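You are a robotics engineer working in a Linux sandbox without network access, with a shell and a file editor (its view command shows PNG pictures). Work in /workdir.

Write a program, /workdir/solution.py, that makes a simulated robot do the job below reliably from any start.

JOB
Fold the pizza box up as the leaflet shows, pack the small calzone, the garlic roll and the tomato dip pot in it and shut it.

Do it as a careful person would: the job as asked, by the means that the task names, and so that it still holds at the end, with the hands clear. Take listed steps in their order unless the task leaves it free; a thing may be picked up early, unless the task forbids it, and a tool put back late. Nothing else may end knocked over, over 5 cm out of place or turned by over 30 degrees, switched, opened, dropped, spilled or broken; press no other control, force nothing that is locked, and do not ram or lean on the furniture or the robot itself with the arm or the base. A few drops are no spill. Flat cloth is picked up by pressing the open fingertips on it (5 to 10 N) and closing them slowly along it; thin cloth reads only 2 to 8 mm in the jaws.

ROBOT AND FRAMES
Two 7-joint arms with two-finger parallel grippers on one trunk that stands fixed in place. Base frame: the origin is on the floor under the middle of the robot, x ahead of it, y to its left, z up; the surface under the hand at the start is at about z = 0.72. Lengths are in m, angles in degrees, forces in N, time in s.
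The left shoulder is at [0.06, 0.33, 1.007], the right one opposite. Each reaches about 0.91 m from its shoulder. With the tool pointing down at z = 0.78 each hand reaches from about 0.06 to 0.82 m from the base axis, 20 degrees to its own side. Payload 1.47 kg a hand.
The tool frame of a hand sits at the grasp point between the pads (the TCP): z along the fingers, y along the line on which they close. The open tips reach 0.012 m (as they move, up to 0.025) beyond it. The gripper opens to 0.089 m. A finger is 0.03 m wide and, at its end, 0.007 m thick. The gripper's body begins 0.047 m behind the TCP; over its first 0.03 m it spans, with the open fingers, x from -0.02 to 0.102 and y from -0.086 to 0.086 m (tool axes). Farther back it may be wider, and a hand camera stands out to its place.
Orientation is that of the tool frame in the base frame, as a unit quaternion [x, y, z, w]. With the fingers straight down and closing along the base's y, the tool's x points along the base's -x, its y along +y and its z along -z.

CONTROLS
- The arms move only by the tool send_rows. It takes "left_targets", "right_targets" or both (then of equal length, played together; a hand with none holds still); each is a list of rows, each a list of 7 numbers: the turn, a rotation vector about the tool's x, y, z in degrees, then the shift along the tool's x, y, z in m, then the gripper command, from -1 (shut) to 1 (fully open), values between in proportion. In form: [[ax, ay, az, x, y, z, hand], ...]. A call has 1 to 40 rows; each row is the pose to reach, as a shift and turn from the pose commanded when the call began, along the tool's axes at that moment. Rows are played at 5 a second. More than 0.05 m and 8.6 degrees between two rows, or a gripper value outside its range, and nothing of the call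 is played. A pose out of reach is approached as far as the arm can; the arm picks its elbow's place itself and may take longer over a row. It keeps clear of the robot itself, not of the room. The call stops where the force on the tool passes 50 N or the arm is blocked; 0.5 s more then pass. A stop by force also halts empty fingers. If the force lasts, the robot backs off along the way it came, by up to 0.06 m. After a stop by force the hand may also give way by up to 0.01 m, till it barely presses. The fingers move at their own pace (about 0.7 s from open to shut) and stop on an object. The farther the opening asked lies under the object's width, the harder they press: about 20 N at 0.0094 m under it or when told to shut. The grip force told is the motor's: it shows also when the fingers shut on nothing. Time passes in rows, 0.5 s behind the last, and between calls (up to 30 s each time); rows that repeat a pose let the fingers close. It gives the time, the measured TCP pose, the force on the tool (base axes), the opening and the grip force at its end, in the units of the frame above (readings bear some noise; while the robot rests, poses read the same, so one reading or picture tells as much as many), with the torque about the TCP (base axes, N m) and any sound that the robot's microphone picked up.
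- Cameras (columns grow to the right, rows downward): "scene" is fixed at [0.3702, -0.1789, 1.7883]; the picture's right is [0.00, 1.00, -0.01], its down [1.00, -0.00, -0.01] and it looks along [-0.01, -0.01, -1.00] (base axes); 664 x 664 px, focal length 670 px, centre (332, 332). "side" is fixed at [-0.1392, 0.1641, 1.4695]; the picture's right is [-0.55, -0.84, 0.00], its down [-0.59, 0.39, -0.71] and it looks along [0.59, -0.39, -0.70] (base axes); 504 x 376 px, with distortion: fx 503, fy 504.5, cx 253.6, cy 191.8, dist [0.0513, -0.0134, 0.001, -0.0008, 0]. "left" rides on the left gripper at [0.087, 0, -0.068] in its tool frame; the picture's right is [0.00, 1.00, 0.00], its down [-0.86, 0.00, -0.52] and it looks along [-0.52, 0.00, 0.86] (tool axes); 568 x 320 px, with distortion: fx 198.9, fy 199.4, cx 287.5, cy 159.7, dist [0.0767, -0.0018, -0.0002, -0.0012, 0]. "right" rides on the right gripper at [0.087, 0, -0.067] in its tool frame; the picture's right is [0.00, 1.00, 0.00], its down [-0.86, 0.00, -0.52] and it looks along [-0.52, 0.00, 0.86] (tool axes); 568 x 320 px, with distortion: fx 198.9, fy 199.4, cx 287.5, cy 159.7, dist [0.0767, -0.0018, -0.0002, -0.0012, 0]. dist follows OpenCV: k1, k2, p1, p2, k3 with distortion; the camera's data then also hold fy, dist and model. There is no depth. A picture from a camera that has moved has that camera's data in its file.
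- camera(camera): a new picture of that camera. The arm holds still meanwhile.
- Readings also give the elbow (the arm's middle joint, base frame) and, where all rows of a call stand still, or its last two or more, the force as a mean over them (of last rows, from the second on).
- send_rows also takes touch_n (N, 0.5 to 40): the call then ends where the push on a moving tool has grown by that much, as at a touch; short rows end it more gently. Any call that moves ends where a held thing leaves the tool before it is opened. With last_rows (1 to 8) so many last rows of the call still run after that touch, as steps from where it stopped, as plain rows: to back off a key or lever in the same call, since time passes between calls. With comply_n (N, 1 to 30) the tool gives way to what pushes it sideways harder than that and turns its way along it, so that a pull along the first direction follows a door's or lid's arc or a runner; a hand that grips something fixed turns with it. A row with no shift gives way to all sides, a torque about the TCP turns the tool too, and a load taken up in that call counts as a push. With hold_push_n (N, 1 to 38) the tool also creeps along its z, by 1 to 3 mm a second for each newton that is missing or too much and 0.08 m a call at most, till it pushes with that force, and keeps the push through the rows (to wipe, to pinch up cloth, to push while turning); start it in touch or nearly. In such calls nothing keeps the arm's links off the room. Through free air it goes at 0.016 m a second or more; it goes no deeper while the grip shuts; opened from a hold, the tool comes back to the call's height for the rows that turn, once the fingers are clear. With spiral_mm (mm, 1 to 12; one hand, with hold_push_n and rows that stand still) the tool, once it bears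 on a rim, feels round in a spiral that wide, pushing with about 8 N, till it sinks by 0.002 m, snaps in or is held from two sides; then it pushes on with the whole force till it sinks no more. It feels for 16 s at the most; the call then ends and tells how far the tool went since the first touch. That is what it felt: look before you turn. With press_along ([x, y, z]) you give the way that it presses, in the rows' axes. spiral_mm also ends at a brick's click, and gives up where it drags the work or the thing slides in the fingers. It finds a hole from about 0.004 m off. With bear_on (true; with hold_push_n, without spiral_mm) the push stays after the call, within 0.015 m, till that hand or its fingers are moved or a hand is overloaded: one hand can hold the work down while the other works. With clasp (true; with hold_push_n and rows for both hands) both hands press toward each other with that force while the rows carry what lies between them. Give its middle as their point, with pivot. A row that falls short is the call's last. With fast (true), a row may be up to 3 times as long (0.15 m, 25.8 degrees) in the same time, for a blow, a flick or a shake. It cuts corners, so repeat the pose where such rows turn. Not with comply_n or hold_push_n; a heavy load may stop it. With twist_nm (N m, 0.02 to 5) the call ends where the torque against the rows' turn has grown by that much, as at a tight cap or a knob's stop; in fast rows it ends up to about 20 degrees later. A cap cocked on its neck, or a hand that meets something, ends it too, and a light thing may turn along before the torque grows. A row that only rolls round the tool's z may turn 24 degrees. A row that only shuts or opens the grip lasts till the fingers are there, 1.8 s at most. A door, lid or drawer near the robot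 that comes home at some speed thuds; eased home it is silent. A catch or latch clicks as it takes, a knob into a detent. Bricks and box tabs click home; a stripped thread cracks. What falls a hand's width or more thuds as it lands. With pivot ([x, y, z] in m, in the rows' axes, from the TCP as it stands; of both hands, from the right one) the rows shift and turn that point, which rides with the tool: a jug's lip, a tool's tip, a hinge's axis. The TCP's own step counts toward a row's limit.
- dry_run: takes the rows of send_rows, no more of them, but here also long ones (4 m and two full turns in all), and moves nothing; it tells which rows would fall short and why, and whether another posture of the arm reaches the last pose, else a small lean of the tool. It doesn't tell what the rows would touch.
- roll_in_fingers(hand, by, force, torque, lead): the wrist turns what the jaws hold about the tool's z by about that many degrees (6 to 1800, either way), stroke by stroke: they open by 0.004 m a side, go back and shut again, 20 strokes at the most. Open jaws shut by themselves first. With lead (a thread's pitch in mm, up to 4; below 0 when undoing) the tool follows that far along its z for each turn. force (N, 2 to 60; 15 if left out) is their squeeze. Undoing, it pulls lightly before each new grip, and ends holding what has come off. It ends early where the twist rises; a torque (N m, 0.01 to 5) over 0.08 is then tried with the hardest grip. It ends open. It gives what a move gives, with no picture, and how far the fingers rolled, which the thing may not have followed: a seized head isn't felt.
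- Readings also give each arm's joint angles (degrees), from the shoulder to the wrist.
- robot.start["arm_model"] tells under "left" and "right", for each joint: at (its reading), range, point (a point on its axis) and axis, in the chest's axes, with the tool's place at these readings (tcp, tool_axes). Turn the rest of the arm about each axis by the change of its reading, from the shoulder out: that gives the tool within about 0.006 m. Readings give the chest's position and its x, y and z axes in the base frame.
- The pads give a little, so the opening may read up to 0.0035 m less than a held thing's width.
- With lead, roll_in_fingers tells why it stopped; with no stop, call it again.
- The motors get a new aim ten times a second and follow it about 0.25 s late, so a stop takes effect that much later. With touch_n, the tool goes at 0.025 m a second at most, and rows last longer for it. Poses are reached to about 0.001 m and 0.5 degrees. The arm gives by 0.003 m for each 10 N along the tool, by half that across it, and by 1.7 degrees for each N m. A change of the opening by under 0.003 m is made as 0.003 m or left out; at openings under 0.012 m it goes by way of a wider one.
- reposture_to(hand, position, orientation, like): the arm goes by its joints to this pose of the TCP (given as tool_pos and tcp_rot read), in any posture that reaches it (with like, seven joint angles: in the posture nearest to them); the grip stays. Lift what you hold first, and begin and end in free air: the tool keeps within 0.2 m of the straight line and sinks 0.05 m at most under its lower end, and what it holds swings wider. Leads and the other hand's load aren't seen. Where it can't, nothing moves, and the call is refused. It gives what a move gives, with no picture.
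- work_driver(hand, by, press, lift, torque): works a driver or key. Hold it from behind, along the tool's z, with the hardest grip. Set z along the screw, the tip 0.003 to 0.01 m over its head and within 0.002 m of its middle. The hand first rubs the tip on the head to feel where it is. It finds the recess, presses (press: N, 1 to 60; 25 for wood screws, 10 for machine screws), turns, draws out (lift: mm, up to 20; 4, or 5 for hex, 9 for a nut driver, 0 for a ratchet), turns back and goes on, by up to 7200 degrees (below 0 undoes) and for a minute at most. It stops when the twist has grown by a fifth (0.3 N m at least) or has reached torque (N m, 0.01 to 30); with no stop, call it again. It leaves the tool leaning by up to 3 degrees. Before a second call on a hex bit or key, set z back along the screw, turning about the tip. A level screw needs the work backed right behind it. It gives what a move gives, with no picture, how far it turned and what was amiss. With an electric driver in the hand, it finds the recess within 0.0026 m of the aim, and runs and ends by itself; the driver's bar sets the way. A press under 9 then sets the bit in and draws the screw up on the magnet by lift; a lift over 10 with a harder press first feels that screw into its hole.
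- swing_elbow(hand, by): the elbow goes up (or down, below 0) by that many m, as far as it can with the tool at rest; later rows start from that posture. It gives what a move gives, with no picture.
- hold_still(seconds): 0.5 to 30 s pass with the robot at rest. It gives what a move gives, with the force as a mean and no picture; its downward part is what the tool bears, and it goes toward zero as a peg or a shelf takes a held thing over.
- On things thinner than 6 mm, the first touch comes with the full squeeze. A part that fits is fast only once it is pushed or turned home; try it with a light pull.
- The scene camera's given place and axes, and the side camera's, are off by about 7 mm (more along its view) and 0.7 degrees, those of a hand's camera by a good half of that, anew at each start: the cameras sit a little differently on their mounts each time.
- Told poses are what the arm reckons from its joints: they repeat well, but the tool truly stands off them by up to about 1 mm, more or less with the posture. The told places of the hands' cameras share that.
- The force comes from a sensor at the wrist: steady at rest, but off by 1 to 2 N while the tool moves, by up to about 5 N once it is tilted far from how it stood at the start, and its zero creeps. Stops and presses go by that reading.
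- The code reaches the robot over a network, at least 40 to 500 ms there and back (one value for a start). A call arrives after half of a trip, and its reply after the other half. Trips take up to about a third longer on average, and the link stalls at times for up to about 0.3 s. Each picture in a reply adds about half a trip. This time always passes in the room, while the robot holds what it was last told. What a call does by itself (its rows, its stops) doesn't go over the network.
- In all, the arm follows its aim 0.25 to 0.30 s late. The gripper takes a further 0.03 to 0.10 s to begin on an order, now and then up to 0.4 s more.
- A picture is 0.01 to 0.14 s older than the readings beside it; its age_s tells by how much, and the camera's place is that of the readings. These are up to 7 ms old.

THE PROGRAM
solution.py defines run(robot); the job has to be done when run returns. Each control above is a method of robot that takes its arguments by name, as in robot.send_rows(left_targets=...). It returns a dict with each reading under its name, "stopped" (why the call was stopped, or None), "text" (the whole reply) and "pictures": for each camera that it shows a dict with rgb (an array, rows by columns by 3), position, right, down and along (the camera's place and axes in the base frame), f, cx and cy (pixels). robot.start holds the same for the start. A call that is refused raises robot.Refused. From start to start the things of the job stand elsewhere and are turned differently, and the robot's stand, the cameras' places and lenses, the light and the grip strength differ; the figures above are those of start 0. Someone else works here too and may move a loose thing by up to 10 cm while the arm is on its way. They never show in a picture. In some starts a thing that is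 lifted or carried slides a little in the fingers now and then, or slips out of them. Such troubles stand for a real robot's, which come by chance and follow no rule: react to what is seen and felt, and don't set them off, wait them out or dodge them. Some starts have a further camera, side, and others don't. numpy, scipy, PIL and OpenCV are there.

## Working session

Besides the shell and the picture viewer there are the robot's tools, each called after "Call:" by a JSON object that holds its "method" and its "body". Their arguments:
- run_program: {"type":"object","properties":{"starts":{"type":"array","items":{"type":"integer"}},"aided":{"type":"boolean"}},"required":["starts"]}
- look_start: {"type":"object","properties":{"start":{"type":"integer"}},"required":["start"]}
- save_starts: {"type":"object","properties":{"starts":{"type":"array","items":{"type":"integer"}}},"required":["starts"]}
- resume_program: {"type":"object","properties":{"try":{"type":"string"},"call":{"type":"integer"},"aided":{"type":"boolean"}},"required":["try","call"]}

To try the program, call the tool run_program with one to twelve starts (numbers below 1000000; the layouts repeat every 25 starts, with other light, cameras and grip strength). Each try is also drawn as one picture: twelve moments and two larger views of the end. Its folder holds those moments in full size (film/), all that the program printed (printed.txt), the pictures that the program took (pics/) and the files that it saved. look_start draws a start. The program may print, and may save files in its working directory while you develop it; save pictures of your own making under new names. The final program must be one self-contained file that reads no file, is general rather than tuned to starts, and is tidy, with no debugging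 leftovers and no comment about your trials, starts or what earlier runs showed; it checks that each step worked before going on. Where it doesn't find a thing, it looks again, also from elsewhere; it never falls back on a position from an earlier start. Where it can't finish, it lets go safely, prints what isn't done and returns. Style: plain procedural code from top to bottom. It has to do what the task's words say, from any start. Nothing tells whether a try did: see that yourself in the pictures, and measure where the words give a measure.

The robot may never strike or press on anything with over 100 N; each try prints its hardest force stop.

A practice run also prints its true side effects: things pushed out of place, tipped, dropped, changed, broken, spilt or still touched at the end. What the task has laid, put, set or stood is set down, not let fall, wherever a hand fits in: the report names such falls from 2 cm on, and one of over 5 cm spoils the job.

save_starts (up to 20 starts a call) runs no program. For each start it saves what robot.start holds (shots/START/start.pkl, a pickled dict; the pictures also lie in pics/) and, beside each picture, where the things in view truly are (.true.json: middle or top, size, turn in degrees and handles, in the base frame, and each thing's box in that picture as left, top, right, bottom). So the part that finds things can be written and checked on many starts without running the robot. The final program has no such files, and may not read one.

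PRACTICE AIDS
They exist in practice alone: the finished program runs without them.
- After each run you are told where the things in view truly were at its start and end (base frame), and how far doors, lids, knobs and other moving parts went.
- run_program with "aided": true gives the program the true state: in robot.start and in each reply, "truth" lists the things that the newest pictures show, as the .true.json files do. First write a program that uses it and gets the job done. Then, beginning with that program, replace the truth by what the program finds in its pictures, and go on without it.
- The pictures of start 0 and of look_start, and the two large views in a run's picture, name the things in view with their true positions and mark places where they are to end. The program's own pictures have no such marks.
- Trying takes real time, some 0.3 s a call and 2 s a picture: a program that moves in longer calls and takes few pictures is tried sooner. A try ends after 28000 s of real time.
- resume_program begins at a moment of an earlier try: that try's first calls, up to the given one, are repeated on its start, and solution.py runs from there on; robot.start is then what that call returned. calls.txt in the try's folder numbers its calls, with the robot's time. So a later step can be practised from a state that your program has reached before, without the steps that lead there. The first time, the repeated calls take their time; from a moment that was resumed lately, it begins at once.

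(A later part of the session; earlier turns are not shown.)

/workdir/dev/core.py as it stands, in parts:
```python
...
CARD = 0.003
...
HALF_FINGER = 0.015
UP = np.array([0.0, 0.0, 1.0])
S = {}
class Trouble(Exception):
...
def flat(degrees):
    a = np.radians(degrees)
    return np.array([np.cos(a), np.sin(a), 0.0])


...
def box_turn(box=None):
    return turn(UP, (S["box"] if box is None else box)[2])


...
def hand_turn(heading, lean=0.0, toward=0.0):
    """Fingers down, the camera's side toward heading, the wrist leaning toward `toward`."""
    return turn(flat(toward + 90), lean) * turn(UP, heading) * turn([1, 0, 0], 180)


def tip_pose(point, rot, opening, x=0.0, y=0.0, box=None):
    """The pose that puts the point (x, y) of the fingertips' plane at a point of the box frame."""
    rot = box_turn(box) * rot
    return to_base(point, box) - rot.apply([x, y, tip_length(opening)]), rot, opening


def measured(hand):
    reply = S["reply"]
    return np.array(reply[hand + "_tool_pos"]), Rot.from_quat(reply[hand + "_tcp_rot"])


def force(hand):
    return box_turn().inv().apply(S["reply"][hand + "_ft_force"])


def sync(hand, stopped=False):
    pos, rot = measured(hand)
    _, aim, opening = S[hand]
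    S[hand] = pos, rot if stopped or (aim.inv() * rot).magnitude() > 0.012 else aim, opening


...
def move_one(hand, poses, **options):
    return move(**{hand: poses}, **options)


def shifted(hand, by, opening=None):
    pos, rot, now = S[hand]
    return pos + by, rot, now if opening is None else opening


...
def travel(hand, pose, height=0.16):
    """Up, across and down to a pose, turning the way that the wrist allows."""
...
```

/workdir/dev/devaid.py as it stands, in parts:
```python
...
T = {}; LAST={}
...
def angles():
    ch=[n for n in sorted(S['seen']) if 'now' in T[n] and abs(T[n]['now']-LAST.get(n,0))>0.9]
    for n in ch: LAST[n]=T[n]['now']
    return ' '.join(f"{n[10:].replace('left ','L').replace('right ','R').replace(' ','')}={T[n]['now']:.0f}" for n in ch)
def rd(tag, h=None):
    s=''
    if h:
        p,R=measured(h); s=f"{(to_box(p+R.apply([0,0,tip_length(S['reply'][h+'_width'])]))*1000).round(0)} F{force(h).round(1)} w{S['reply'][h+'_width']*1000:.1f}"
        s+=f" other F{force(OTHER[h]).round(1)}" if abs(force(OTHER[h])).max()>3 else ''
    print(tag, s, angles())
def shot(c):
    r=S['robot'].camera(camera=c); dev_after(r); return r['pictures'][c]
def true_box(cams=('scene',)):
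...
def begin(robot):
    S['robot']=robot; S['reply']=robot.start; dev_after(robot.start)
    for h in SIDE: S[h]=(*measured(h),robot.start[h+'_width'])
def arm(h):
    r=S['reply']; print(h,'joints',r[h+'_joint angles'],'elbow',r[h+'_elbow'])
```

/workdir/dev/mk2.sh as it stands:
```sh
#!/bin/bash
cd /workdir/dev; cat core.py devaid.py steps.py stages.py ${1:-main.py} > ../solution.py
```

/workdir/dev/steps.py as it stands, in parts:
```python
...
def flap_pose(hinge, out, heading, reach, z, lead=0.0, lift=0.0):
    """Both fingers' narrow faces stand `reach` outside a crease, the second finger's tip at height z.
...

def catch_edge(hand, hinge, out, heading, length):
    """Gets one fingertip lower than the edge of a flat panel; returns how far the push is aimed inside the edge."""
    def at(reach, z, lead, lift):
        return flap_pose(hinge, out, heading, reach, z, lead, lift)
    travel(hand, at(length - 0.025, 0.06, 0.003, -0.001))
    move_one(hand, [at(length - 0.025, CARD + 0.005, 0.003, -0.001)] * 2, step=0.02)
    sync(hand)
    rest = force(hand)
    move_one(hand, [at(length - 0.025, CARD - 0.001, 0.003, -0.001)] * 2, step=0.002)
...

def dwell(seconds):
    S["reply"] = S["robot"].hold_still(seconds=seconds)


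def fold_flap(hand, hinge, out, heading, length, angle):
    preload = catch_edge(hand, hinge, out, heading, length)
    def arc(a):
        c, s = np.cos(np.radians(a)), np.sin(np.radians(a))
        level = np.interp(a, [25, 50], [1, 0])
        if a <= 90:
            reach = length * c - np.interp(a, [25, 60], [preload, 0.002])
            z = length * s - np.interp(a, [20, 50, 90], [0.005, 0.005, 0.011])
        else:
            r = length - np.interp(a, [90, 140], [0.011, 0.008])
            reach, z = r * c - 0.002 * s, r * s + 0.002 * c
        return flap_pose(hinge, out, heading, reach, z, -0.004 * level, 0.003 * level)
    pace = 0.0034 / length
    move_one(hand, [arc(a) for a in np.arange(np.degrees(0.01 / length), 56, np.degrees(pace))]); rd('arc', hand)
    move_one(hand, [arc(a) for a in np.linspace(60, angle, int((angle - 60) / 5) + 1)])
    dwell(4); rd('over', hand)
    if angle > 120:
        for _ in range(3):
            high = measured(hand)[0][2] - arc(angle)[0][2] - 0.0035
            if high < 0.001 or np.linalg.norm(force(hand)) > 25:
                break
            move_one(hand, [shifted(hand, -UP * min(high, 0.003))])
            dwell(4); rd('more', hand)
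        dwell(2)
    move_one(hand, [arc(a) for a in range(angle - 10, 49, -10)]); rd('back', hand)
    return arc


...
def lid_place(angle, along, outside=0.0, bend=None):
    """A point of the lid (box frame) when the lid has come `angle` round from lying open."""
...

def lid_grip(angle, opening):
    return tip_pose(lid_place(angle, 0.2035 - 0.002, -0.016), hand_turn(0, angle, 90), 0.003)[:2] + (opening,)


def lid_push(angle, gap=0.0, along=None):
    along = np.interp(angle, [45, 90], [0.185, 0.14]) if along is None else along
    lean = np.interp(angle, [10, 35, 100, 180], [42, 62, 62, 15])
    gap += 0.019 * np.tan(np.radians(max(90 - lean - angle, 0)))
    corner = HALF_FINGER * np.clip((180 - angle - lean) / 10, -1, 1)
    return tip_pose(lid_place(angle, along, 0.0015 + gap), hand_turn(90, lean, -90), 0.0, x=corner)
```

View /workdir/dev/b.png

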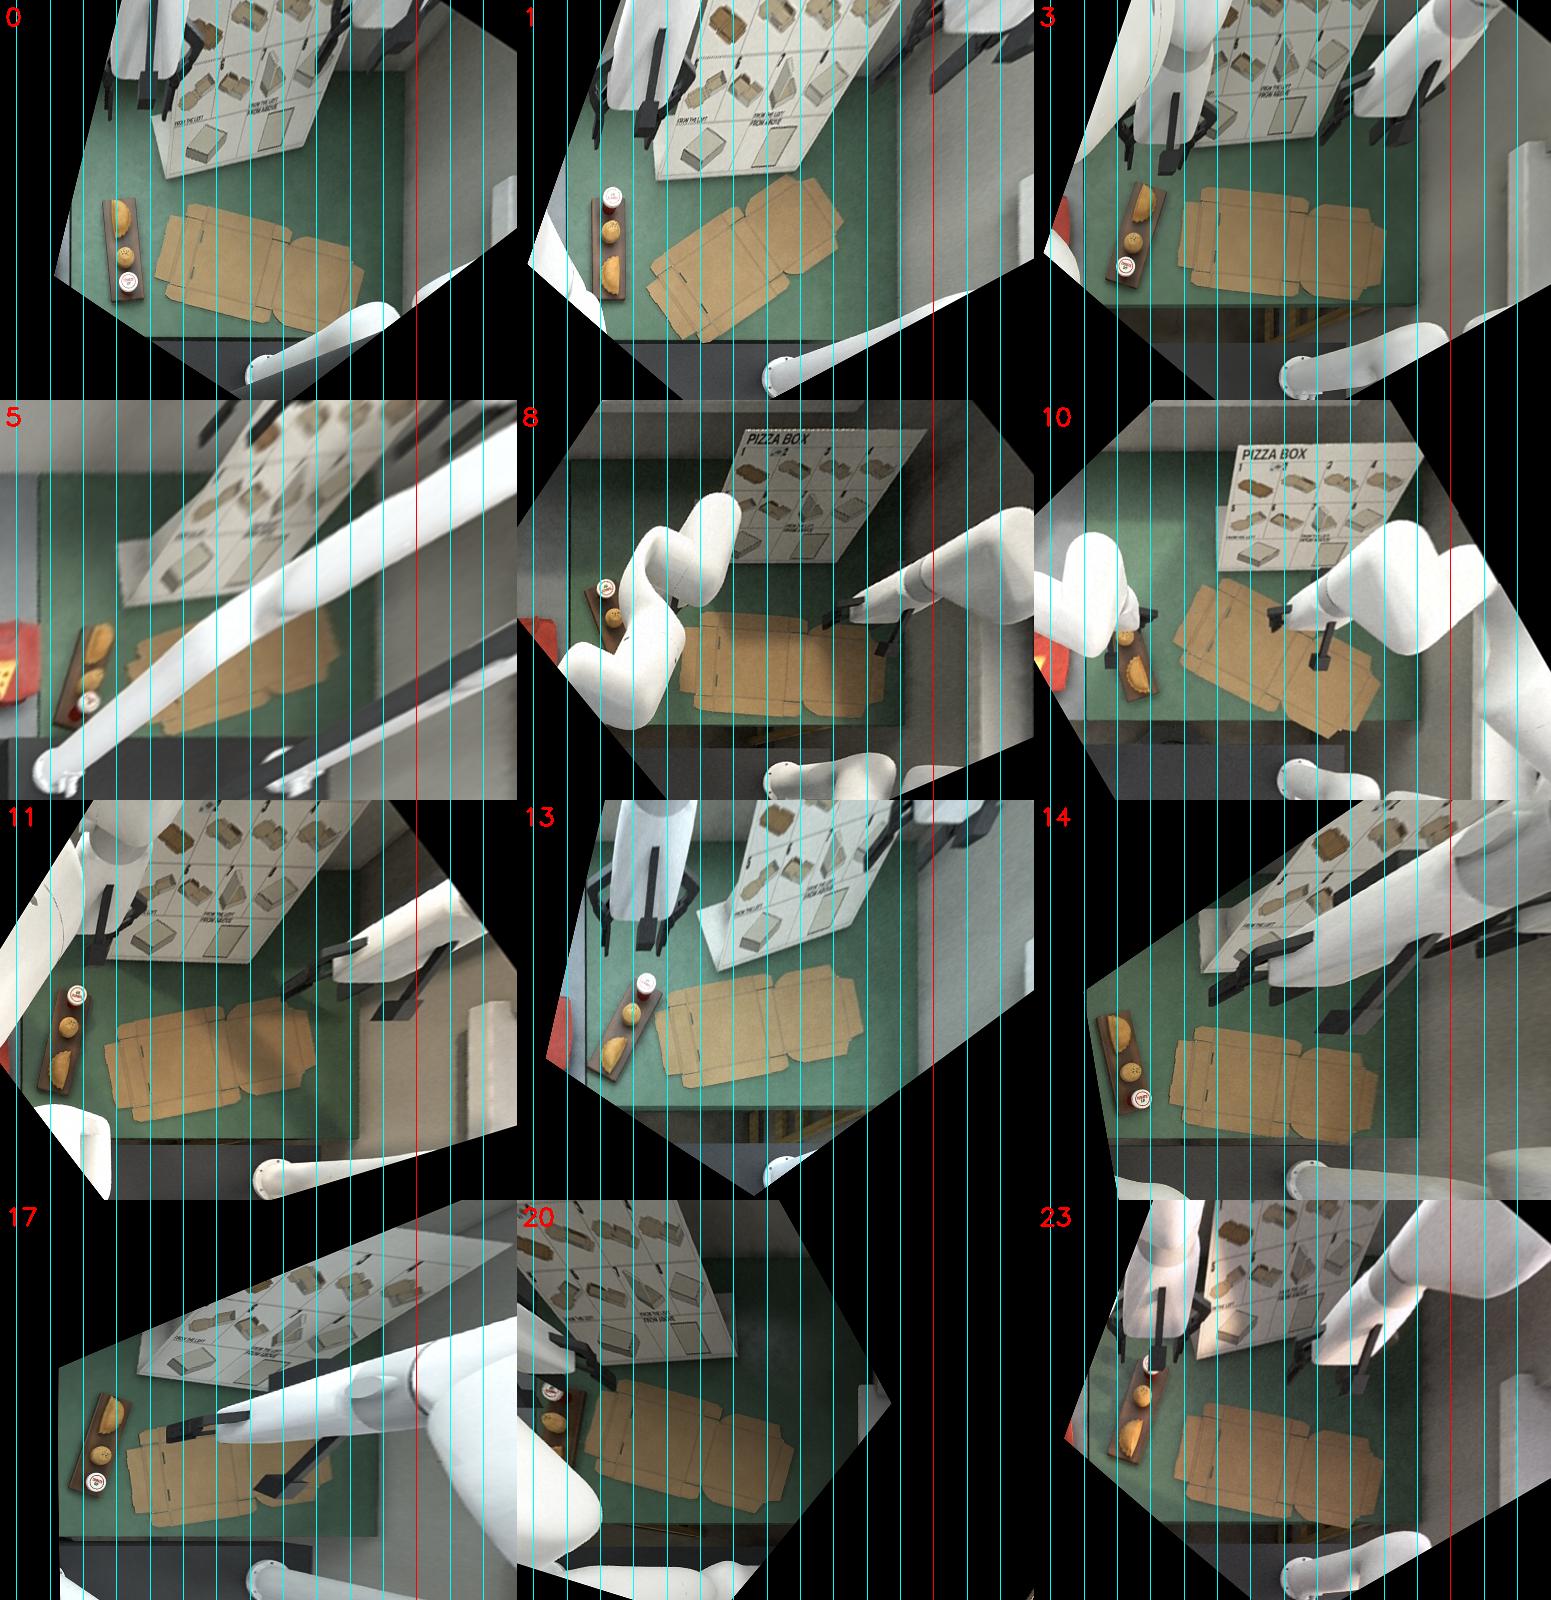

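```bash
cd /workdir/dev; sed -n 280,300p ../runs/035_start0/calls.txt | tr '\n' ' '
python3 - <<'EOF'
s=open('steps.py').read()
a=s.index('def catch_edge'); b=s.index('def dwell')
s=s[:a]+'''def feel_card(hand, hinge, out, heading, reach):
    """Touches the flat card with one fingertip; returns how far off its told height is."""
    def at(z):
        return flap_pose(hinge, out, heading, reach, z, 0.003, -0.001)
    travel(hand, at(0.06))
    move_one(hand, [at(CARD + 0.005)] * 2, step=0.02)
    sync(hand)
    move_one(hand, [at(CARD - 0.001)] * 2, step=0.002)
    table = measured(hand)[0][2] - at(CARD + 0.001)[0][2]
    rd(f'card {table:.4f}', hand)
    move_one(hand, [at(0.008)])
    return table


def catch_edge(hand, hinge, out, heading, length, table):
    """Gets one fingertip lower than the edge of a flat panel; returns how far the push is aimed inside the edge."""
    def at(reach, z, lead, lift):
        return flap_pose(hinge, out, heading, reach, z, lead, lift)
    z = table + 0.001
    move_one(hand, [at(length + 0.011, 0.008, 0.003, -0.001)] * 2, step=0.02)
    rest = force(hand)
    move_one(hand, [at(length + 0.011, z, 0.003, -0.001)] * 2, step=0.003)
    rd('down', hand)
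    reach, push = length + 0.007, 0.0
    while push < 8:
        reach -= np.clip((9.5 - push) * 0.0004, 0.0008, 0.003)
        if reach < length - 0.016:
            raise Trouble("the panel's edge was not felt")
        move_one(hand, [at(reach, z, 0.003, -0.001)] * 2)
        push = (force(hand) - rest) @ flat(out)
    rd(f'edge {reach-length:.4f}', hand)
    z = table + 0.0005
    move_one(hand, [at(reach, z, 0.003, 0.002), at(reach, z, 0.003, 0.004), at(reach - 0.0005, z, 0.003, 0.0055),
                    at(reach - 0.002, z, 0.001, 0.0055), at(reach - 0.004, z, -0.001, 0.0055),
                    at(reach - 0.004, z, -0.004, 0.0055)])
    rd('swap', hand)
    return length - reach + 0.005


'''+s[b:]
s=s.replace("    preload = catch_edge(hand, hinge, out, heading, length)\n","    table = feel_card(hand, hinge, out, heading, length - 0.025)\n    preload = catch_edge(hand, hinge, out, heading, length, table)\n")
a=s.index('def lid_grip')
s=s[:a]+'''def lid_push(angle, gap=0.0):
    """The fingers' narrow faces lie against the lid's outside."""
    along = np.interp(angle, [90, 110], [0.18, 0.14])
    lean = np.interp(angle, [70, 100, 150, 180], [0, 25, 25, 10])
    return tip_pose(lid_place(angle, along, 0.0015 + gap), hand_turn(-90, lean, -90), 0.05, x=-HALF_FINGER)


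def raise_lid(table):
    hinge, length = (0, -0.1065), 0.253
    travel('right', flap_pose(hinge, -90, -90, length + 0.011, 0.06, 0.003, -0.001))
    preload = catch_edge('right', hinge, -90, -90, length, table)
    def arc(a):
        _, y, z = lid_place(a, 0.205)
        level = np.interp(a, [10, 30], [1, 0])
        return flap_pose(hinge, -90, -90, hinge[1] - y - np.interp(a, [10, 35], [preload, 0.002]),
                         z - np.interp(a, [10, 40], [0.005, 0.022]), -0.004 * level, 0.003 * level)
    for a in (10,20,30,50,70):
        move_one('right', [arc(b) for b in np.arange(2, 71, 2.) if (a-(10 if a<40 else 20))<b<=a], step=0.012); rd(a,'right')
    for a in (90,105,120):
        move_one('right', [lid_push(b) for b in (a-10,a-5,a)], step=0.015); rd(a,'right')
    dwell(5); shot('scene'); rd('dwell','right')
    move_one('right',[lid_push(b) for b in (110,100,90,80)]+[arc(70),arc(60),arc(50)],step=0.02); rd('back','right')
'''
open('steps.py','w').write(s)
s=open('devaid.py').read()
s=s.replace("    print(tag, s, angles())","    e=S['reply']['right_elbow']; s+=f' ELBOW{np.round(e,2)}' if e[1]<-0.47 else ''\n    print(tag, s, angles())")
open('devaid.py','w').write(s)
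EOF
cat > main.py <<'EOF'

def run(robot):
    begin(robot); true_box(); arm('right')
    travel('right',(np.array([0.43,-0.45,0.95]),hand_turn(-90),0.05)); arm('right')
    S['reply']=robot.swing_elbow(hand='right',by=0.3); print(S['reply']['text'][:300]); arm('right')
    raise_lid(-0.0003); arm('right')
    true_box(); shot('side')
EOF
./mk2.sh
```

```text
280 501.4 s send_rows 281 506.0 s send_rows 282 510.5 s hold_still 283 513.1 s hold_still 284 515.7 s send_rows 285 517.9 s send_rows 286 521.1 s send_rows 287 523.1 s send_rows 288 524.5 s send_rows 289 524.5 s camera 290 525.6 s send_rows 291 527.8 s send_rows 292 529.4 s send_rows 293 530.6 s send_rows 294 531.6 s send_rows 295 532.6 s send_rows 296 533.6 s send_rows 297 534.6 s send_rows 298 534.7 s camera 299 537.3 s send_rows 300 538.5 s send_rows 
```

Call:
{"method": "resume_program", "body": {"try": "035_start0", "call": 297, "aided": true}}

```text
start 0: the program ran to its end; ended at 576 s after 24 calls; force stops 0; side effects: pizza box is still touched; picture: runs/039_start0/film.png
truly, at the start (base frame, m): pizza box middle [0.404, -0.229, 0.721], turned 166.0 degrees; small calzone middle [0.524, 0.097, 0.748], turned -84.0 degrees; pizza box inside top [0.404, -0.231, 0.723], turned 166.0 degrees; garlic roll middle [0.405, 0.086, 0.748], turned 96.0 degrees; tomato dip pot middle [0.323, 0.078, 0.748], turned -84.0 degrees; pizza box left side middle [0.526, -0.26, 0.721], turned to 0.0 degrees (shut 90.0, open 0.0); serving board middle [0.44, 0.089, 0.726], turned -84.0 degrees; box leaflet middle [0.797, -0.219, 0.853], turned -76.0 degrees; pizza box left back ear middle [0.494, -0.387, 0.721], turned to 0.0 degrees (shut 90.0, open 0.0); pizza box left front ear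 middle [0.559, -0.132, 0.721], turned to -0.0 degrees (shut 90.0, open 0.0); pizza box inner wall middle [0.45, -0.05, 0.721], turned to 0.0 degrees (shut 90.0, open 0.0); pizza box back wall middle [0.372, -0.356, 0.721], turned to 0.0 degrees (shut 90.0, open 0.0); pizza box wall top middle [0.444, -0.076, 0.721], turned to -0.0 degrees (shut 90.0, open 0.0); pizza box front wall middle [0.437, -0.103, 0.721], turned to -0.0 degrees (shut 90.0, open 0.0); pizza box right front ear middle [0.316, -0.07, 0.721], turned to -0.0 degrees (shut 90.0, open 0.0); pizza box left lid wing middle [0.453, -0.51, 0.721], turned to 0.0 degrees (shut 90.0, open 0.0)
truly, at the end (base frame, m): pizza box middle [0.43, -0.108, 0.721], turned 180.0 degrees; small calzone middle [0.524, 0.097, 0.748], turned -84.0 degrees; pizza box inside top [0.43, -0.11, 0.723], turned 180.0 degrees; garlic roll middle [0.405, 0.086, 0.748], turned 96.0 degrees; tomato dip pot middle [0.323, 0.078, 0.748], turned -84.0 degrees; pizza box inner wall middle [0.431, -0.009, 0.747], turned to 97.3 degrees (shut 90.0, open 0.0); pizza box wall top middle [0.431, -0.005, 0.77], turned to 81.8 degrees (shut 90.0, open 0.0); pizza box front wall middle [0.431, -0.001, 0.746], turned to 89.5 degrees (shut 90.0, open 0.0); pizza box left side middle [0.531, -0.109, 0.746], turned to 90.3 degrees (shut 90.0, open 0.0); pizza box right side middle [0.328, -0.108, 0.746], turned to 89.9 degrees (shut 90.0, open 0.0); pizza box lid flap middle [0.428, -0.454, 0.785], turned to 98.3 degrees (shut 90.0, open 0.0); serving board middle [0.44, 0.089, 0.726], turned -84.0 degrees; pizza box left back ear middle [0.504, -0.213, 0.745], turned to 88.3 degrees (shut 90.0, open 0.0); pizza box right back ear middle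 [0.355, -0.212, 0.745], turned to 88.3 degrees (shut 90.0, open 0.0); pizza box lid middle [0.428, -0.362, 0.744], turned to 12.7 degrees (shut 90.0, open 0.0); pizza box left lid wing middle [0.523, -0.362, 0.763], turned to 95.9 degrees (shut 90.0, open 0.0)
truly, parts that move: pizza box left side turns from 90 (shut) to 0 (open) degrees: 0 at the start, 0 to 90.4 on the way, 90.3 at the end; pizza box left back ear turns from 90 (shut) to 0 (open) degrees: 0 at the start, 0 to 88.4 on the way, 88.3 at the end; pizza box left front ear turns from 90 (shut) to 0 (open) degrees: -0 at the start, -0 to -0 on the way, -0 at the end; pizza box inner wall turns from 90 (shut) to 0 (open) degrees: 0 at the start, 0 to 97.3 on the way, 97.3 at the end; pizza box back wall turns from 90 (shut) to 0 (open) degrees: 0 at the start, -0.1 to 0 on the way, 0 at the end; pizza box wall top turns from 90 (shut) to 0 (open) degrees: -0 at the start, -0 to 81.8 on the way, 81.8 at the end; pizza box front wall turns from 90 (shut) to 0 (open) degrees: -0 at the start, -0 to 89.5 on the way, 89.5 at the end; pizza box right front ear turns from 90 (shut) to 0 (open) degrees: -0 at the start, -0 to -0 on the way, -0 at the end
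box [ 0.43  -0.109 -0.274] frontwall=90 innerwall=97 Lbackear=88 Lside=90 lidflap=99 Rbackear=88 Rside=90 walltop=82
right joints [7.0, -7.7, -44.0, 126.0, -6.0, 59.6, -33.5] elbow [0.0621, -0.3659, 1.302]
right joints [4.8, -15.3, -21.4, 134.6, -6.4, 60.1, 76.9] elbow [0.0319, -0.3519, 1.3031]
time_s: 539.0
left_tool_pos: [0.4305, -0.065, 0.7509]
left_tcp_rot: [-0.677, 0.687, -0.19, -0.184]
left_ft_force: [-2.2, 1.1, 19.7]
left_ft_torque: [0.11, -0.18, 0.15]
left_width: 0.0
left_finger_force: 14.0
left_joint angles: [-15.1, 49.4, 50.4, 125.4, -50.4, 9.3, -22.2]
left_elbow: [0.3061, 0.3538
right joints [4.8, -15.3, -21.4, 134.7, -6.4, 60.0, 76.9] elbow [0.0319, -0.3519, 1.3031]
down [  -0. -384.    1.] F[-0.6  0.6  3.2] w50.5 other F[-2.5  0.9 19.2] Llidwing=96 Rlidwing=94
edge -0.0026 [  -1. -375.    1.] F[-0.4 -8.8  2.2] w50.0 other F[-2.4  1.5 19.7] 
swap [   1. -375.    3.] F[-1.  -8.1  1.7] w50.0 other F[-2.5  2.3 20.1] lid=1
10 [   1. -370.   39.] F[ 0.7 -9.   1.5] w50.5 other F[-2.6  3.  20.8] lid=8
20 [   1. -360.   73.] F[-0.2 -7.1  2.3] w50.5 other F[-2.6  2.9 20.6] lid=13
30 [   0. -344.  105.] F[ 0.  -6.8  3. ] w50.5 other F[-2.4  2.7 20.1] lid=20
50 [   0. -291.  163.] F[-0.7 -1.3  0.8] w50.0 other F[-2.5  2.8 20.6] lid=46
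70 [   0. -217.  211.] F[-0.9  0.4  0.2] w50.0 other F[-2.7  2.8 20.4] lid=13
90 [  -0. -135.  223.] F[-0.8  0.2  0.5] w50.0 other F[-2.4  2.8 20.5] 
105 [ -1. -83. 188.] F[-0.4  0.4  0.5] w50.0 other F[-2.6  2.6 20.2] 
120 [ -1. -52. 165.] F[-0.3  0.1  0.6] w50.0 other F[-2.6  2.5 20.3] 
dwell [ -1. -52. 165.] F[-0.4  0.1  0.6] w50.0 other F[-2.5  2.5 20.2] 
back [  -0. -291.  163.] F[-1.   0.4  0.3] w50.0 other F[-2.3  2.1 19.7] 
right joints [9.2, -14.3, -19.5, 141.7, -5.9, 52.0, 84.1] elbow [0.0391, -0.3511, 1.3028]
box [ 0.43  -0.108 -0.369]
```

```bash
cd /workdir/dev; python3 - <<'EOF'
s=open('steps.py').read()
a=s.index('def raise_lid')
s=s[:a]+'''def raise_lid(table):
    hinge, length = (0, -0.1065), 0.253
    travel('right', flap_pose(hinge, -90, -90, length + 0.011, 0.06, 0.003, -0.001))
    preload = catch_edge('right', hinge, -90, -90, length, table)
    def arc(a, below=0.025, lead=0.0, lift=0.0):
        reach = length * np.cos(np.radians(a)) - np.interp(a, [10, 24], [preload, 0]) + max(lead, 0)
        return flap_pose(hinge, -90, -90, reach, length * np.sin(np.radians(a)) - below, lead, lift)
    move_one('right', [arc(a, 0.005, -0.004, 0.003) for a in (2, 4, 6, 8)], step=0.005); rd('8','right')
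    move_one('right', [arc(8, 0.005, -0.004, -0.02), arc(8, 0.005, 0, -0.02), arc(8, 0.005, 0.004, -0.02),
                       arc(8, 0.025, 0.004, 0), arc(10)], step=0.005); rd('deep','right')
    for a in (20,30,50,70):
        move_one('right', [arc(b) for b in np.arange(2, 71, 2.) if (a-(10 if a<40 else 20))<b<=a], step=0.012); shot('side'); rd(a,'right')
    for a in (90,105,120):
        move_one('right', [lid_push(b) for b in (a-10,a-5,a)], step=0.015); shot('side'); rd(a,'right')
    dwell(5); shot('side'); rd('dwell','right')
    move_one('right',[lid_push(b) for b in (110,100,90,80)]+[arc(70,0.04),arc(60,0.04),arc(50,0.04),arc(40,0.04)],step=0.02); rd('back','right')
'''
open('steps.py','w').write(s)
EOF
cat > main.py <<'EOF'

def run(robot):
    begin(robot); true_box()
    raise_lid(-0.0003); arm('right')
    true_box(); shot('side')
EOF
./mk2.sh
```

```text
(no output)
```

Call:
{"method": "resume_program", "body": {"try": "035_start0", "call": 297, "aided": true}}

```text
start 0: the program ran to its end; ended at 577 s after 30 calls; force stops 0; side effects: pizza box is still touched; picture: runs/040_start0/film.png
truly, at the start (base frame, m): pizza box middle [0.404, -0.229, 0.721], turned 166.0 degrees; small calzone middle [0.524, 0.097, 0.748], turned -84.0 degrees; pizza box inside top [0.404, -0.231, 0.723], turned 166.0 degrees; garlic roll middle [0.405, 0.086, 0.748], turned 96.0 degrees; tomato dip pot middle [0.323, 0.078, 0.748], turned -84.0 degrees; pizza box left side middle [0.526, -0.26, 0.721], turned to 0.0 degrees (shut 90.0, open 0.0); serving board middle [0.44, 0.089, 0.726], turned -84.0 degrees; box leaflet middle [0.797, -0.219, 0.853], turned -76.0 degrees; pizza box left back ear middle [0.494, -0.387,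 0.721], turned to 0.0 degrees (shut 90.0, open 0.0); pizza box left front ear middle [0.559, -0.132, 0.721], turned to -0.0 degrees (shut 90.0, open 0.0); pizza box inner wall middle [0.45, -0.05, 0.721], turned to 0.0 degrees (shut 90.0, open 0.0); pizza box back wall middle [0.372, -0.356, 0.721], turned to 0.0 degrees (shut 90.0, open 0.0); pizza box wall top middle [0.444, -0.076, 0.721], turned to -0.0 degrees (shut 90.0, open 0.0); pizza box front wall middle [0.437, -0.103, 0.721], turned to -0.0 degrees (shut 90.0, open 0.0); pizza box right front ear middle [0.316, -0.07, 0.721], turned to -0.0 degrees (shut 90.0, open 0.0); pizza box left lid wing middle [0.453, -0.51, 0.721], turned to 0.0 degrees (shut 90.0, open 0.0)
truly, at the end (base frame, m): pizza box middle [0.431, -0.107, 0.721], turned -180.0 degrees; small calzone middle [0.524, 0.097, 0.748], turned -84.0 degrees; pizza box inside top [0.431, -0.109, 0.723], turned -180.0 degrees; garlic roll middle [0.405, 0.086, 0.748], turned 96.0 degrees; tomato dip pot middle [0.323, 0.078, 0.748], turned -84.0 degrees; pizza box inner wall middle [0.431, -0.007, 0.747], turned to 97.3 degrees (shut 90.0, open 0.0); pizza box wall top middle [0.431, -0.004, 0.77], turned to 81.8 degrees (shut 90.0, open 0.0); pizza box front wall middle [0.431, 0.0, 0.746], turned to 89.5 degrees (shut 90.0, open 0.0); pizza box lid flap middle [0.432, -0.45, 0.792], turned to 98.3 degrees (shut 90.0, open 0.0); pizza box left side middle [0.532, -0.107, 0.746], turned to 90.3 degrees (shut 90.0, open 0.0); pizza box right side middle [0.329, -0.107, 0.746], turned to 89.9 degrees (shut 90.0, open 0.0); pizza box lid middle [0.432, -0.36, 0.748], turned to 14.0 degrees (shut 90.0, open 0.0); pizza box right lid wing middle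 [0.336, -0.359, 0.767], turned to 93.7 degrees (shut 90.0, open 0.0); pizza box left lid wing middle [0.527, -0.358, 0.767], turned to 95.9 degrees (shut 90.0, open 0.0); serving board middle [0.44, 0.089, 0.726], turned -84.0 degrees; pizza box left back ear middle [0.506, -0.211, 0.745], turned to 88.3 degrees (shut 90.0, open 0.0)
truly, parts that move: pizza box left side turns from 90 (shut) to 0 (open) degrees: 0 at the start, 0 to 90.3 on the way, 90.3 at the end; pizza box left back ear turns from 90 (shut) to 0 (open) degrees: 0 at the start, 0 to 88.3 on the way, 88.3 at the end; pizza box left front ear turns from 90 (shut) to 0 (open) degrees: -0 at the start, -0 to -0 on the way, -0 at the end; pizza box inner wall turns from 90 (shut) to 0 (open) degrees: 0 at the start, 0 to 97.3 on the way, 97.3 at the end; pizza box back wall turns from 90 (shut) to 0 (open) degrees: 0 at the start, 0 to 0.7 on the way, 0.7 at the end; pizza box wall top turns from 90 (shut) to 0 (open) degrees: -0 at the start, -0 to 81.8 on the way, 81.8 at the end; pizza box front wall turns from 90 (shut) to 0 (open) degrees: -0 at the start, -0 to 89.5 on the way, 89.5 at the end; pizza box right front ear turns from 90 (shut) to 0 (open) degrees: -0 at the start, -0 to -0 on the way, -0 at the end
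box [ 0.43  -0.109 -0.274] frontwall=90 innerwall=97 Lbackear=88 Lside=90 lidflap=99 Rbackear=88 Rside=90 walltop=82
down [  -1. -384.    1.] F[-0.1  0.3  0.7] w50.0 other F[-2.4  1.2 19.5] Llidwing=96 Rlidwing=94
edge -0.0027 [  -1. -375.    1.] F[-0.8 -7.7  2.2] w50.5 other F[-2.3  1.6 19.9] 
swap [   1. -375.    3.] F[-0.2 -8.5  1.3] w50.0 other F[-2.3  1.8 19.8] lid=1
8 [   1. -371.   32.] F[-1.1 -8.   1.1] w50.0 other F[-2.5  2.8 20.5] lid=6
deep [  -2. -366.   19.] F[-2.1 -6.3  1.1] w50.8 other F[-2.3  5.2 21.6] lid=7
20 [  -0. -357.   61.] F[-1.2 -0.6 -0.1] w50.5 other F[-2.2  5.  21.4] lid=10
30 [  -0. -342.  102.] F[-2.  -2.9  1.4] w50.5 other F[-2.4  5.2 22. ] lid=15
50 [  -0. -284.  169.] F[-0.4  0.4 -0.4] w50.0 other F[-2.1  4.3 20.6] lid=37
70 [  -0. -208.  213.] F[-1.  -0.5  0.2] w50.5 other F[-2.3  4.8 21.4] lid=58
90 [  -1. -136.  223.] F[-0.2 -0.1  0.1] w50.0 other F[-2.2  4.5 21. ] lid=14
105 [ -2. -84. 189.] F[-0.1 -0.1  0.8] w50.0 other F[-2.3  4.7 21.5] 
120 [ -2. -51. 165.] F[-0.3  0.2  0.3] w50.0 other F[-2.3  4.4 21.2] 
dwell [ -2. -51. 165.] F[-0.2  0.3  0. ] w50.0 other F[-2.   4.  20.9] 
back [  -0. -315.  123.] F[-0.1  0.2  0.3] w50.0 other F[-2.2  4.  21.1] 
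right joints [14.1, -9.1, -28.3, 144.0, -6.3, 44.3, 80.6] elbow [0.065, -0.3538, 1.304]
box [ 0.431 -0.107  0.   ]
```

```bash
cd /workdir/dev; python3 - <<'EOF'
s=open('steps.py').read()
a=s.index('def lid_push')
s=s[:a]+'''def lid_grip(angle, opening):
    return tip_pose(lid_place(angle, 0.2035 - 0.002, -0.016), hand_turn(0, angle, 90), 0.003)[:2] + (opening,)


def lid_push(angle, gap=0.0, along=0.12, bend=None):
    """The fingers' narrow faces lie against the lid's outside."""
    lean = np.interp(angle, [70, 100, 150, 180], [0, 25, 25, 10])
    return tip_pose(lid_place(angle, along, 0.0015 + gap, bend), hand_turn(-90, lean, -90), 0.05, x=-HALF_FINGER)


def lid_arc(a, below=0.035):
    return flap_pose((0, -0.1065), -90, -90, 0.253 * np.cos(np.radians(a)), max(0.253 * np.sin(np.radians(a)) - below, 0.008))
'''
open('steps.py','w').write(s)
s=open('devaid.py').read()
s+='''def chord(h='right'):
    for c in ('side','scene','left','right'): shot(c); print('    ',c,angles()) if any(abs(T[n].get('now',0)-LAST.get(n,0))>.9 for n in S['seen']) else 0
'''
open('devaid.py','w').write(s)
EOF
cat > main.py <<'EOF'

def run(robot):
    begin(robot); true_box()
    p=lid_arc(0); p=(p[0]+[0,-0.012,0],p[1],p[2])
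    travel('right',(p[0]+UP*0.08,p[1],p[2]))
    move_one('right',[p],step=0.02)
    for a in (30,50,70):
        move_one('right',[lid_arc(b,np.interp(b,[15,40,70],[0.05,0.035,0.05])) for b in np.arange(a-18,a+1,3.)],step=0.012); rd(a,'right'); chord()
    for a in (90,105,120):
        move_one('right',[lid_push(b,along=np.interp(b,[80,105],[0.16,0.12])) for b in (a-10,a-5,a)],step=0.015); rd(a,'right'); chord()
    dwell(5); rd('dwell','right')
    move_one('right',[lid_push(b,along=np.interp(b,[80,105],[0.16,0.12])) for b in (110,100,90,80)]+[lid_arc(b,0.05) for b in (70,60,50,40,30,20)],step=0.02); rd('back','right'); chord()
EOF
./mk2.sh
```

```text
(no output)
```

Call:
{"method": "resume_program", "body": {"try": "035_start0", "call": 308, "aided": true}}

```text
start 0: the program ran to its end; ended at 592 s after 39 calls; force stops 0; side effects: pizza box is still touched; picture: runs/041_start0/film.png
truly, at the start (base frame, m): pizza box middle [0.404, -0.229, 0.721], turned 166.0 degrees; small calzone middle [0.524, 0.097, 0.748], turned -84.0 degrees; pizza box inside top [0.404, -0.231, 0.723], turned 166.0 degrees; garlic roll middle [0.405, 0.086, 0.748], turned 96.0 degrees; tomato dip pot middle [0.323, 0.078, 0.748], turned -84.0 degrees; pizza box left side middle [0.526, -0.26, 0.721], turned to 0.0 degrees (shut 90.0, open 0.0); serving board middle [0.44, 0.089, 0.726], turned -84.0 degrees; box leaflet middle [0.797, -0.219, 0.853], turned -76.0 degrees; pizza box left back ear middle [0.494, -0.387, 0.721], turned to 0.0 degrees (shut 90.0, open 0.0); pizza box left front ear middle [0.559, -0.132, 0.721], turned to -0.0 degrees (shut 90.0, open 0.0); pizza box inner wall middle [0.45, -0.05, 0.721], turned to 0.0 degrees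 (shut 90.0, open 0.0); pizza box back wall middle [0.372, -0.356, 0.721], turned to 0.0 degrees (shut 90.0, open 0.0); pizza box wall top middle [0.444, -0.076, 0.721], turned to -0.0 degrees (shut 90.0, open 0.0); pizza box front wall middle [0.437, -0.103, 0.721], turned to -0.0 degrees (shut 90.0, open 0.0); pizza box right front ear middle [0.316, -0.07, 0.721], turned to -0.0 degrees (shut 90.0, open 0.0); pizza box left lid wing middle [0.453, -0.51, 0.721], turned to 0.0 degrees (shut 90.0, open 0.0)
truly, at the end (base frame, m): pizza box middle [0.43, -0.109, 0.721], turned 180.0 degrees; small calzone middle [0.524, 0.097, 0.748], turned -84.0 degrees; pizza box inside top [0.43, -0.111, 0.723], turned 180.0 degrees; garlic roll middle [0.405, 0.086, 0.748], turned 96.0 degrees; tomato dip pot middle [0.323, 0.078, 0.748], turned -84.0 degrees; pizza box inner wall middle [0.431, -0.009, 0.747], turned to 97.3 degrees (shut 90.0, open 0.0); pizza box wall top middle [0.431, -0.005, 0.77], turned to 81.8 degrees (shut 90.0, open 0.0); pizza box front wall middle [0.431, -0.002, 0.746], turned to 89.5 degrees (shut 90.0, open 0.0); pizza box left side middle [0.531, -0.11, 0.746], turned to 90.3 degrees (shut 90.0, open 0.0); pizza box right side middle [0.328, -0.108, 0.746], turned to 89.9 degrees (shut 90.0, open 0.0); serving board middle [0.44, 0.089, 0.726], turned -84.0 degrees; pizza box lid middle [0.429, -0.311, 0.828], turned to 36.9 degrees (shut 90.0, open 0.0); pizza box left back ear middle [0.504, -0.213, 0.745], turned to 88.7 degrees (shut 90.0, open 0.0); pizza box right back ear middle [0.355, -0.212, 0.745], turned to 88.8 degrees (shut 90.0, open 0.0); pizza box back wall middle [0.429, -0.238, 0.731], turned to 22.6 degrees (shut 90.0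, open 0.0); pizza box lid flap middle [0.429, -0.346, 0.925], turned to 89.8 degrees (shut 90.0, open 0.0)
truly, parts that move: pizza box left side turns from 90 (shut) to 0 (open) degrees: 0 at the start, 0 to 90.3 on the way, 90.3 at the end; pizza box left back ear turns from 90 (shut) to 0 (open) degrees: 0 at the start, 0 to 143.3 on the way, 88.7 at the end; pizza box left front ear turns from 90 (shut) to 0 (open) degrees: -0 at the start, -0 to -0 on the way, -0 at the end; pizza box inner wall turns from 90 (shut) to 0 (open) degrees: 0 at the start, 0 to 97.3 on the way, 97.3 at the end; pizza box back wall turns from 90 (shut) to 0 (open) degrees: 0 at the start, 0 to 42.5 on the way, 22.6 at the end; pizza box wall top turns from 90 (shut) to 0 (open) degrees: -0 at the start, -0 to 81.8 on the way, 81.8 at the end; pizza box front wall turns from 90 (shut) to 0 (open) degrees: -0 at the start, -0 to 89.5 on the way, 89.5 at the end; pizza box right front ear turns from 90 (shut) to 0 (open) degrees: -0 at the start, -0 to -0 on the way, -0 at the end
box [ 0.43  -0.109 -0.416] backwall=7 frontwall=90 innerwall=97 Lbackear=88 Lside=90 lid=6 lidflap=90 Rbackear=88 Rside=90 walltop=82
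30 [   0. -341.   86.] F[-0.2 -2.1  1.2] w50.0 other F[-2.3  1.3 19.7] Llidwing=96 lid=13 Rlidwing=94
50 [   0. -284.  154.] F[-1.1 -1.5  1.4] w50.0 other F[-2.2  1.2 19.5] lid=24
70 [   1. -208.  188.] F[-0.7 -1.   1.4] w50.0 other F[-2.1  1.2 19.7] lid=41
90 [   1. -136.  188.] F[-0.6 -0.7  0.8] w50.0 other F[-2.1  1.1 19.6] lid=53
105 [  0. -91. 161.] F[-0.5 -2.2  2.7] w50.0 other F[-2.3  1.2 19.5] backwall=42 lid=74
120 [  1. -62. 150.] F[ 0.7 -1.4  3.6] w50.5 other F[-2.   0.8 19.3] Lbackear=143 Llidwing=102 Rbackear=146 Rlidwing=100
dwell [  0. -62. 149.] F[ 0.2 -0.8  2.1] w50.0 other F[-2.1  1.1 19.5] 
back [  -1. -359.   36.] F[-0.5  1.2  0.3] w50.0 other F[-2.2  1.  19.3] backwall=23 Lbackear=89 lid=37 Rbackear=89
```

```bash
cd /workdir/dev; python3 - <<'EOF'
s=open('steps.py').read()
a=s.index('def lid_grip')
s=s[:a]+'''def lid_grip(angle, opening):
    return tip_pose(lid_place(angle, 0.2035 - 0.003, -0.016), hand_turn(0, angle + 12, 90), 0.003)[:2] + (opening,)


def lid_push(y, z, lean):
    """The leading corners of the fingertips, which lean back from the lid."""
    return tip_pose([0, y, z], hand_turn(-90, lean, -90), 0.05, x=-HALF_FINGER)


def lift_lid():
    p=lid_grip(0,0.04)
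    travel('right',(p[0]+UP*0.05,p[1],0.04))
    move_one('right',[p],step=0.02)
    move_one('right',[lid_grip(0,0.0)]*4); rd('pinch','right')
    move_one('right',[lid_grip(b,0.0) for b in np.arange(5,56,5)],step=0.02); rd(55,'right')
    dwell(4)
    move_one('right',[lid_grip(b,0.0) for b in np.arange(50,14,-5)]+[lid_grip(15,0.04)]*3,step=0.02); rd('open','right')
    move_one('right',[shifted('right',S['right'][1].apply([0,0,-0.05]))],step=0.02)


LOW_WAY = [(-0.2135, 0.18, 0), (-0.165, 0.16, 15), (-0.152, 0.11, 35), (-0.143, 0.06, 40), (-0.125, 0.047, 40), (-0.107, 0.04, 40)]


def raise_back_wall(first):
    def arc(a):
        return lid_push(-0.1065 - 0.253 * np.cos(np.radians(a)), max(0.253 * np.sin(np.radians(a)) - 0.04, 0.008), 0)
    p=arc(first); p=(p[0]+box_turn().apply([0,-0.012,0]),p[1],p[2])
    travel('right',(p[0]+UP*0.08,p[1],p[2]))
    move_one('right',[p],step=0.02)
    move_one('right',[arc(a) for a in range(first+6,62,4)],step=0.015); rd('arc','right')
    for w in LOW_WAY:
        move_one('right',[lid_push(*w)]*2,step=0.01); rd(w,'right'); chord()
    dwell(5); rd('dwell','right')
'''
open('steps.py','w').write(s)
EOF
cat > main.py <<'EOF'

def run(robot):
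    begin(robot); true_box()
    lift_lid(); chord()
    raise_back_wall(0)
    move_one('right',[lid_push(-0.15,0.05,40),lid_push(-0.2,0.06,30),lid_push(-0.30,0.1,0)],step=0.01); rd('back','right'); chord()
EOF
./mk2.sh
```

```text
(no output)
```

Call:
{"method": "resume_program", "body": {"try": "035_start0", "call": 297, "aided": true}}

```text
start 0: the program ran to its end; ended at 590 s after 52 calls; force stops 0; side effects: pizza box is still touched; picture: runs/042_start0/film.png
truly, at the start (base frame, m): pizza box middle [0.404, -0.229, 0.721], turned 166.0 degrees; small calzone middle [0.524, 0.097, 0.748], turned -84.0 degrees; pizza box inside top [0.404, -0.231, 0.723], turned 166.0 degrees; garlic roll middle [0.405, 0.086, 0.748], turned 96.0 degrees; tomato dip pot middle [0.323, 0.078, 0.748], turned -84.0 degrees; pizza box left side middle [0.526, -0.26, 0.721], turned to 0.0 degrees (shut 90.0, open 0.0); serving board middle [0.44, 0.089, 0.726], turned -84.0 degrees; box leaflet middle [0.797, -0.219, 0.853], turned -76.0 degrees; pizza box left back ear middle [0.494, -0.387, 0.721], turned to 0.0 degrees (shut 90.0, open 0.0); pizza box left front ear middle [0.559, -0.132, 0.721], turned to -0.0 degrees (shut 90.0, open 0.0); pizza box inner wall middle [0.45, -0.05, 0.721], turned to 0.0 degrees (shut 90.0, open 0.0); pizza box back wall middle [0.372, -0.356, 0.721], turned to 0.0 degrees (shut 90.0, open 0.0); pizza box wall top middle [0.444, -0.076, 0.721], turned to -0.0 degrees (shut 90.0, open 0.0); pizza box front wall middle [0.437, -0.103, 0.721], turned to -0.0 degrees (shut 90.0, open 0.0); pizza box right front ear middle [0.316, -0.07, 0.721], turned to -0.0 degrees (shut 90.0, open 0.0); pizza box left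 lid wing middle [0.453, -0.51, 0.721], turned to 0.0 degrees (shut 90.0, open 0.0)
truly, at the end (base frame, m): pizza box middle [0.43, -0.109, 0.721], turned -180.0 degrees; small calzone middle [0.524, 0.097, 0.748], turned -84.0 degrees; pizza box inside top [0.43, -0.11, 0.723], turned -180.0 degrees; garlic roll middle [0.405, 0.086, 0.748], turned 96.0 degrees; tomato dip pot middle [0.323, 0.078, 0.748], turned -84.0 degrees; pizza box inner wall middle [0.43, -0.009, 0.747], turned to 97.3 degrees (shut 90.0, open 0.0); pizza box wall top middle [0.43, -0.005, 0.77], turned to 81.8 degrees (shut 90.0, open 0.0); pizza box front wall middle [0.43, -0.002, 0.746], turned to 89.5 degrees (shut 90.0, open 0.0); pizza box lid flap middle [0.431, -0.371, 0.914], turned to 98.6 degrees (shut 90.0, open 0.0); pizza box lid middle [0.431, -0.321, 0.827], turned to 11.7 degrees (shut 90.0, open 0.0); pizza box left side middle [0.532, -0.109, 0.746], turned to 90.3 degrees (shut 90.0, open 0.0); pizza box right side middle [0.329, -0.109, 0.746], turned to 89.9 degrees (shut 90.0, open 0.0); pizza box right lid wing middle [0.335, -0.309, 0.842], turned to 93.6 degrees (shut 90.0, open 0.0); pizza box left lid wing middle [0.526, -0.309, 0.842], turned to 95.9 degrees (shut 90.0, open 0.0); serving board middle [0.44, 0.089, 0.726], turned -84.0 degrees; pizza box left back ear middle [0.505, -0.212, 0.745], turned to 88.7 degrees (shut 90.0, open 0.0)
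truly, parts that move: pizza box left side turns from 90 (shut) to 0 (open) degrees: 0 at the start, 0 to 90.3 on the way, 90.3 at the end; pizza box left back ear turns from 90 (shut) to 0 (open) degrees: 0 at the start, 0 to 89.6 on the way, 88.7 at the end; pizza box left front ear turns from 90 (shut) to 0 (open) degrees: -0 at the start, -0 to -0 on the way, -0 at the end; pizza box inner wall turns from 90 (shut) to 0 (open) degrees: 0 at the start, 0 to 97.3 on the way, 97.3 at the end; pizza box back wall turns from 90 (shut) to 0 (open) degrees: 0 at the start, 0 to 90.1 on the way, 90.1 at the end; pizza box wall top turns from 90 (shut) to 0 (open) degrees: -0 at the start, -0 to 81.8 on the way, 81.8 at the end; pizza box front wall turns from 90 (shut) to 0 (open) degrees: -0 at the start, -0 to 89.5 on the way, 89.5 at the end; pizza box right front ear turns from 90 (shut) to 0 (open) degrees: -0 at the start, -0 to -0 on the way, -0 at the end
box [ 0.43  -0.109 -0.274] frontwall=90 innerwall=97 Lbackear=88 Lside=90 lidflap=99 Rbackear=88 Rside=90 walltop=82
pinch [  -1. -354.   18.] F[0.4 0.7 0.2] w3.2 other F[-2.4  1.2 19.8] Llidwing=96 lidflap=102 Rlidwing=94
55 [  -1. -246.  205.] F[ 1.7 -0.7  0.6] w3.2 other F[-2.  -0.3 18.5] lid=13 lidflap=102
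open [  -1. -343.   78.] F[-0.2  0.8  0.4] w40.0 other F[-1.9  0.5 19.3] lid=-2 lidflap=99
arc [  -1. -256.  175.] F[ 0.1 -0.8  0.5] w50.0 other F[-2.   0.8 19.4] lid=12
(-0.2135, 0.18, 0) [  -1. -229.  180.] F[-0.8 -0.1 -0.3] w50.0 other F[-1.9  0.5 19.2] backwall=55
(-0.165, 0.16, 15) [  -1. -179.  156.] F[-0.5  0.1 -0.3] w50.0 other F[-2.   0.7 19.4] lid=30
(-0.152, 0.11, 35) [  -2. -165.  102.] F[-0.8 -1.4  1.3] w50.0 other F[-2.1  0.4 19.3] backwall=50 lid=29
(-0.143, 0.06, 40) [  -1. -156.   50.] F[-0.8 -2.8  1.5] w50.0 other F[-2.1  0.8 19.3] backwall=51 lid=22
(-0.125, 0.047, 40) [  -1. -139.   38.] F[ 0.  -4.4  2.5] w50.5 other F[-2.1  0.7 19.3] backwall=67 lid=15
(-0.107, 0.04, 40) [  -1. -120.   39.] F[-4.1 -4.4 23. ] w52.9 other F[-1.6  0.4 18.7] backwall=88 Lbackear=90 lid=14 Rbackear=90
dwell [  -3. -119.   30.] F[-1.1 -2.8  1.4] w50.0 other F[-1.8  0.9 19.4] 
back [  -1. -316.  100.] F[-0.7  0.7  0.3] w50.0 other F[-2.   1.5 20. ] lid=12
```

```bash
cd /workdir/dev; tail -6 ../runs/042_start0/calls.txt; python3 - <<'EOF'
s=open('steps.py').read()
s=s.replace("(-0.143, 0.06, 40), (-0.125, 0.047, 40), (-0.107, 0.04, 40)]","(-0.14, 0.066, 40), (-0.102, 0.067, 40)]")
open('steps.py','w').write(s)
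EOF
cat > main.py <<'EOF'

def release(hand):
    move_one(hand,[shifted(hand,UP*0.03)],step=0.004); sync(hand)
def run(robot):
    begin(robot); true_box()
    release('left')
    rot=hand_turn(-90,45,90)
    travel('left',tip_pose([0,0.12,0.08],rot,0.0,x=HALF_FINGER),0.12); true_box()
    move_one('left',[tip_pose([0,0.12,0.038],rot,0.0,x=HALF_FINGER),tip_pose([0,0.109,0.038],rot,0.0,x=HALF_FINGER)],step=0.01); rd('stop','left')
    raise_back_wall(36)
    for a,r,lean in ((120,.025,40),(135,.035,35),(150,.05,30),(160,.065,25),(166,.08,20),(171,.09,20),(175,.1,20),(178,.1,20),(181,.1,20)):
        _,y,z=lid_place(a,r,0.0015)
        move_one('right',[lid_push(y,z,lean)]*2,step=0.005); rd(a,'right'); chord()
    dwell(5); rd('dwell','right')
    move_one('right',[shifted('right',UP*0.08)],step=0.005); rd('off','right'); chord()
    dwell(10); chord(); true_box()
EOF
./mk2.sh
```

```text
344 584.2 s hold_still
345 589.2 s send_rows
346 589.3 s camera
347 589.4 s camera
348 589.5 s camera
349 589.5 s camera
```

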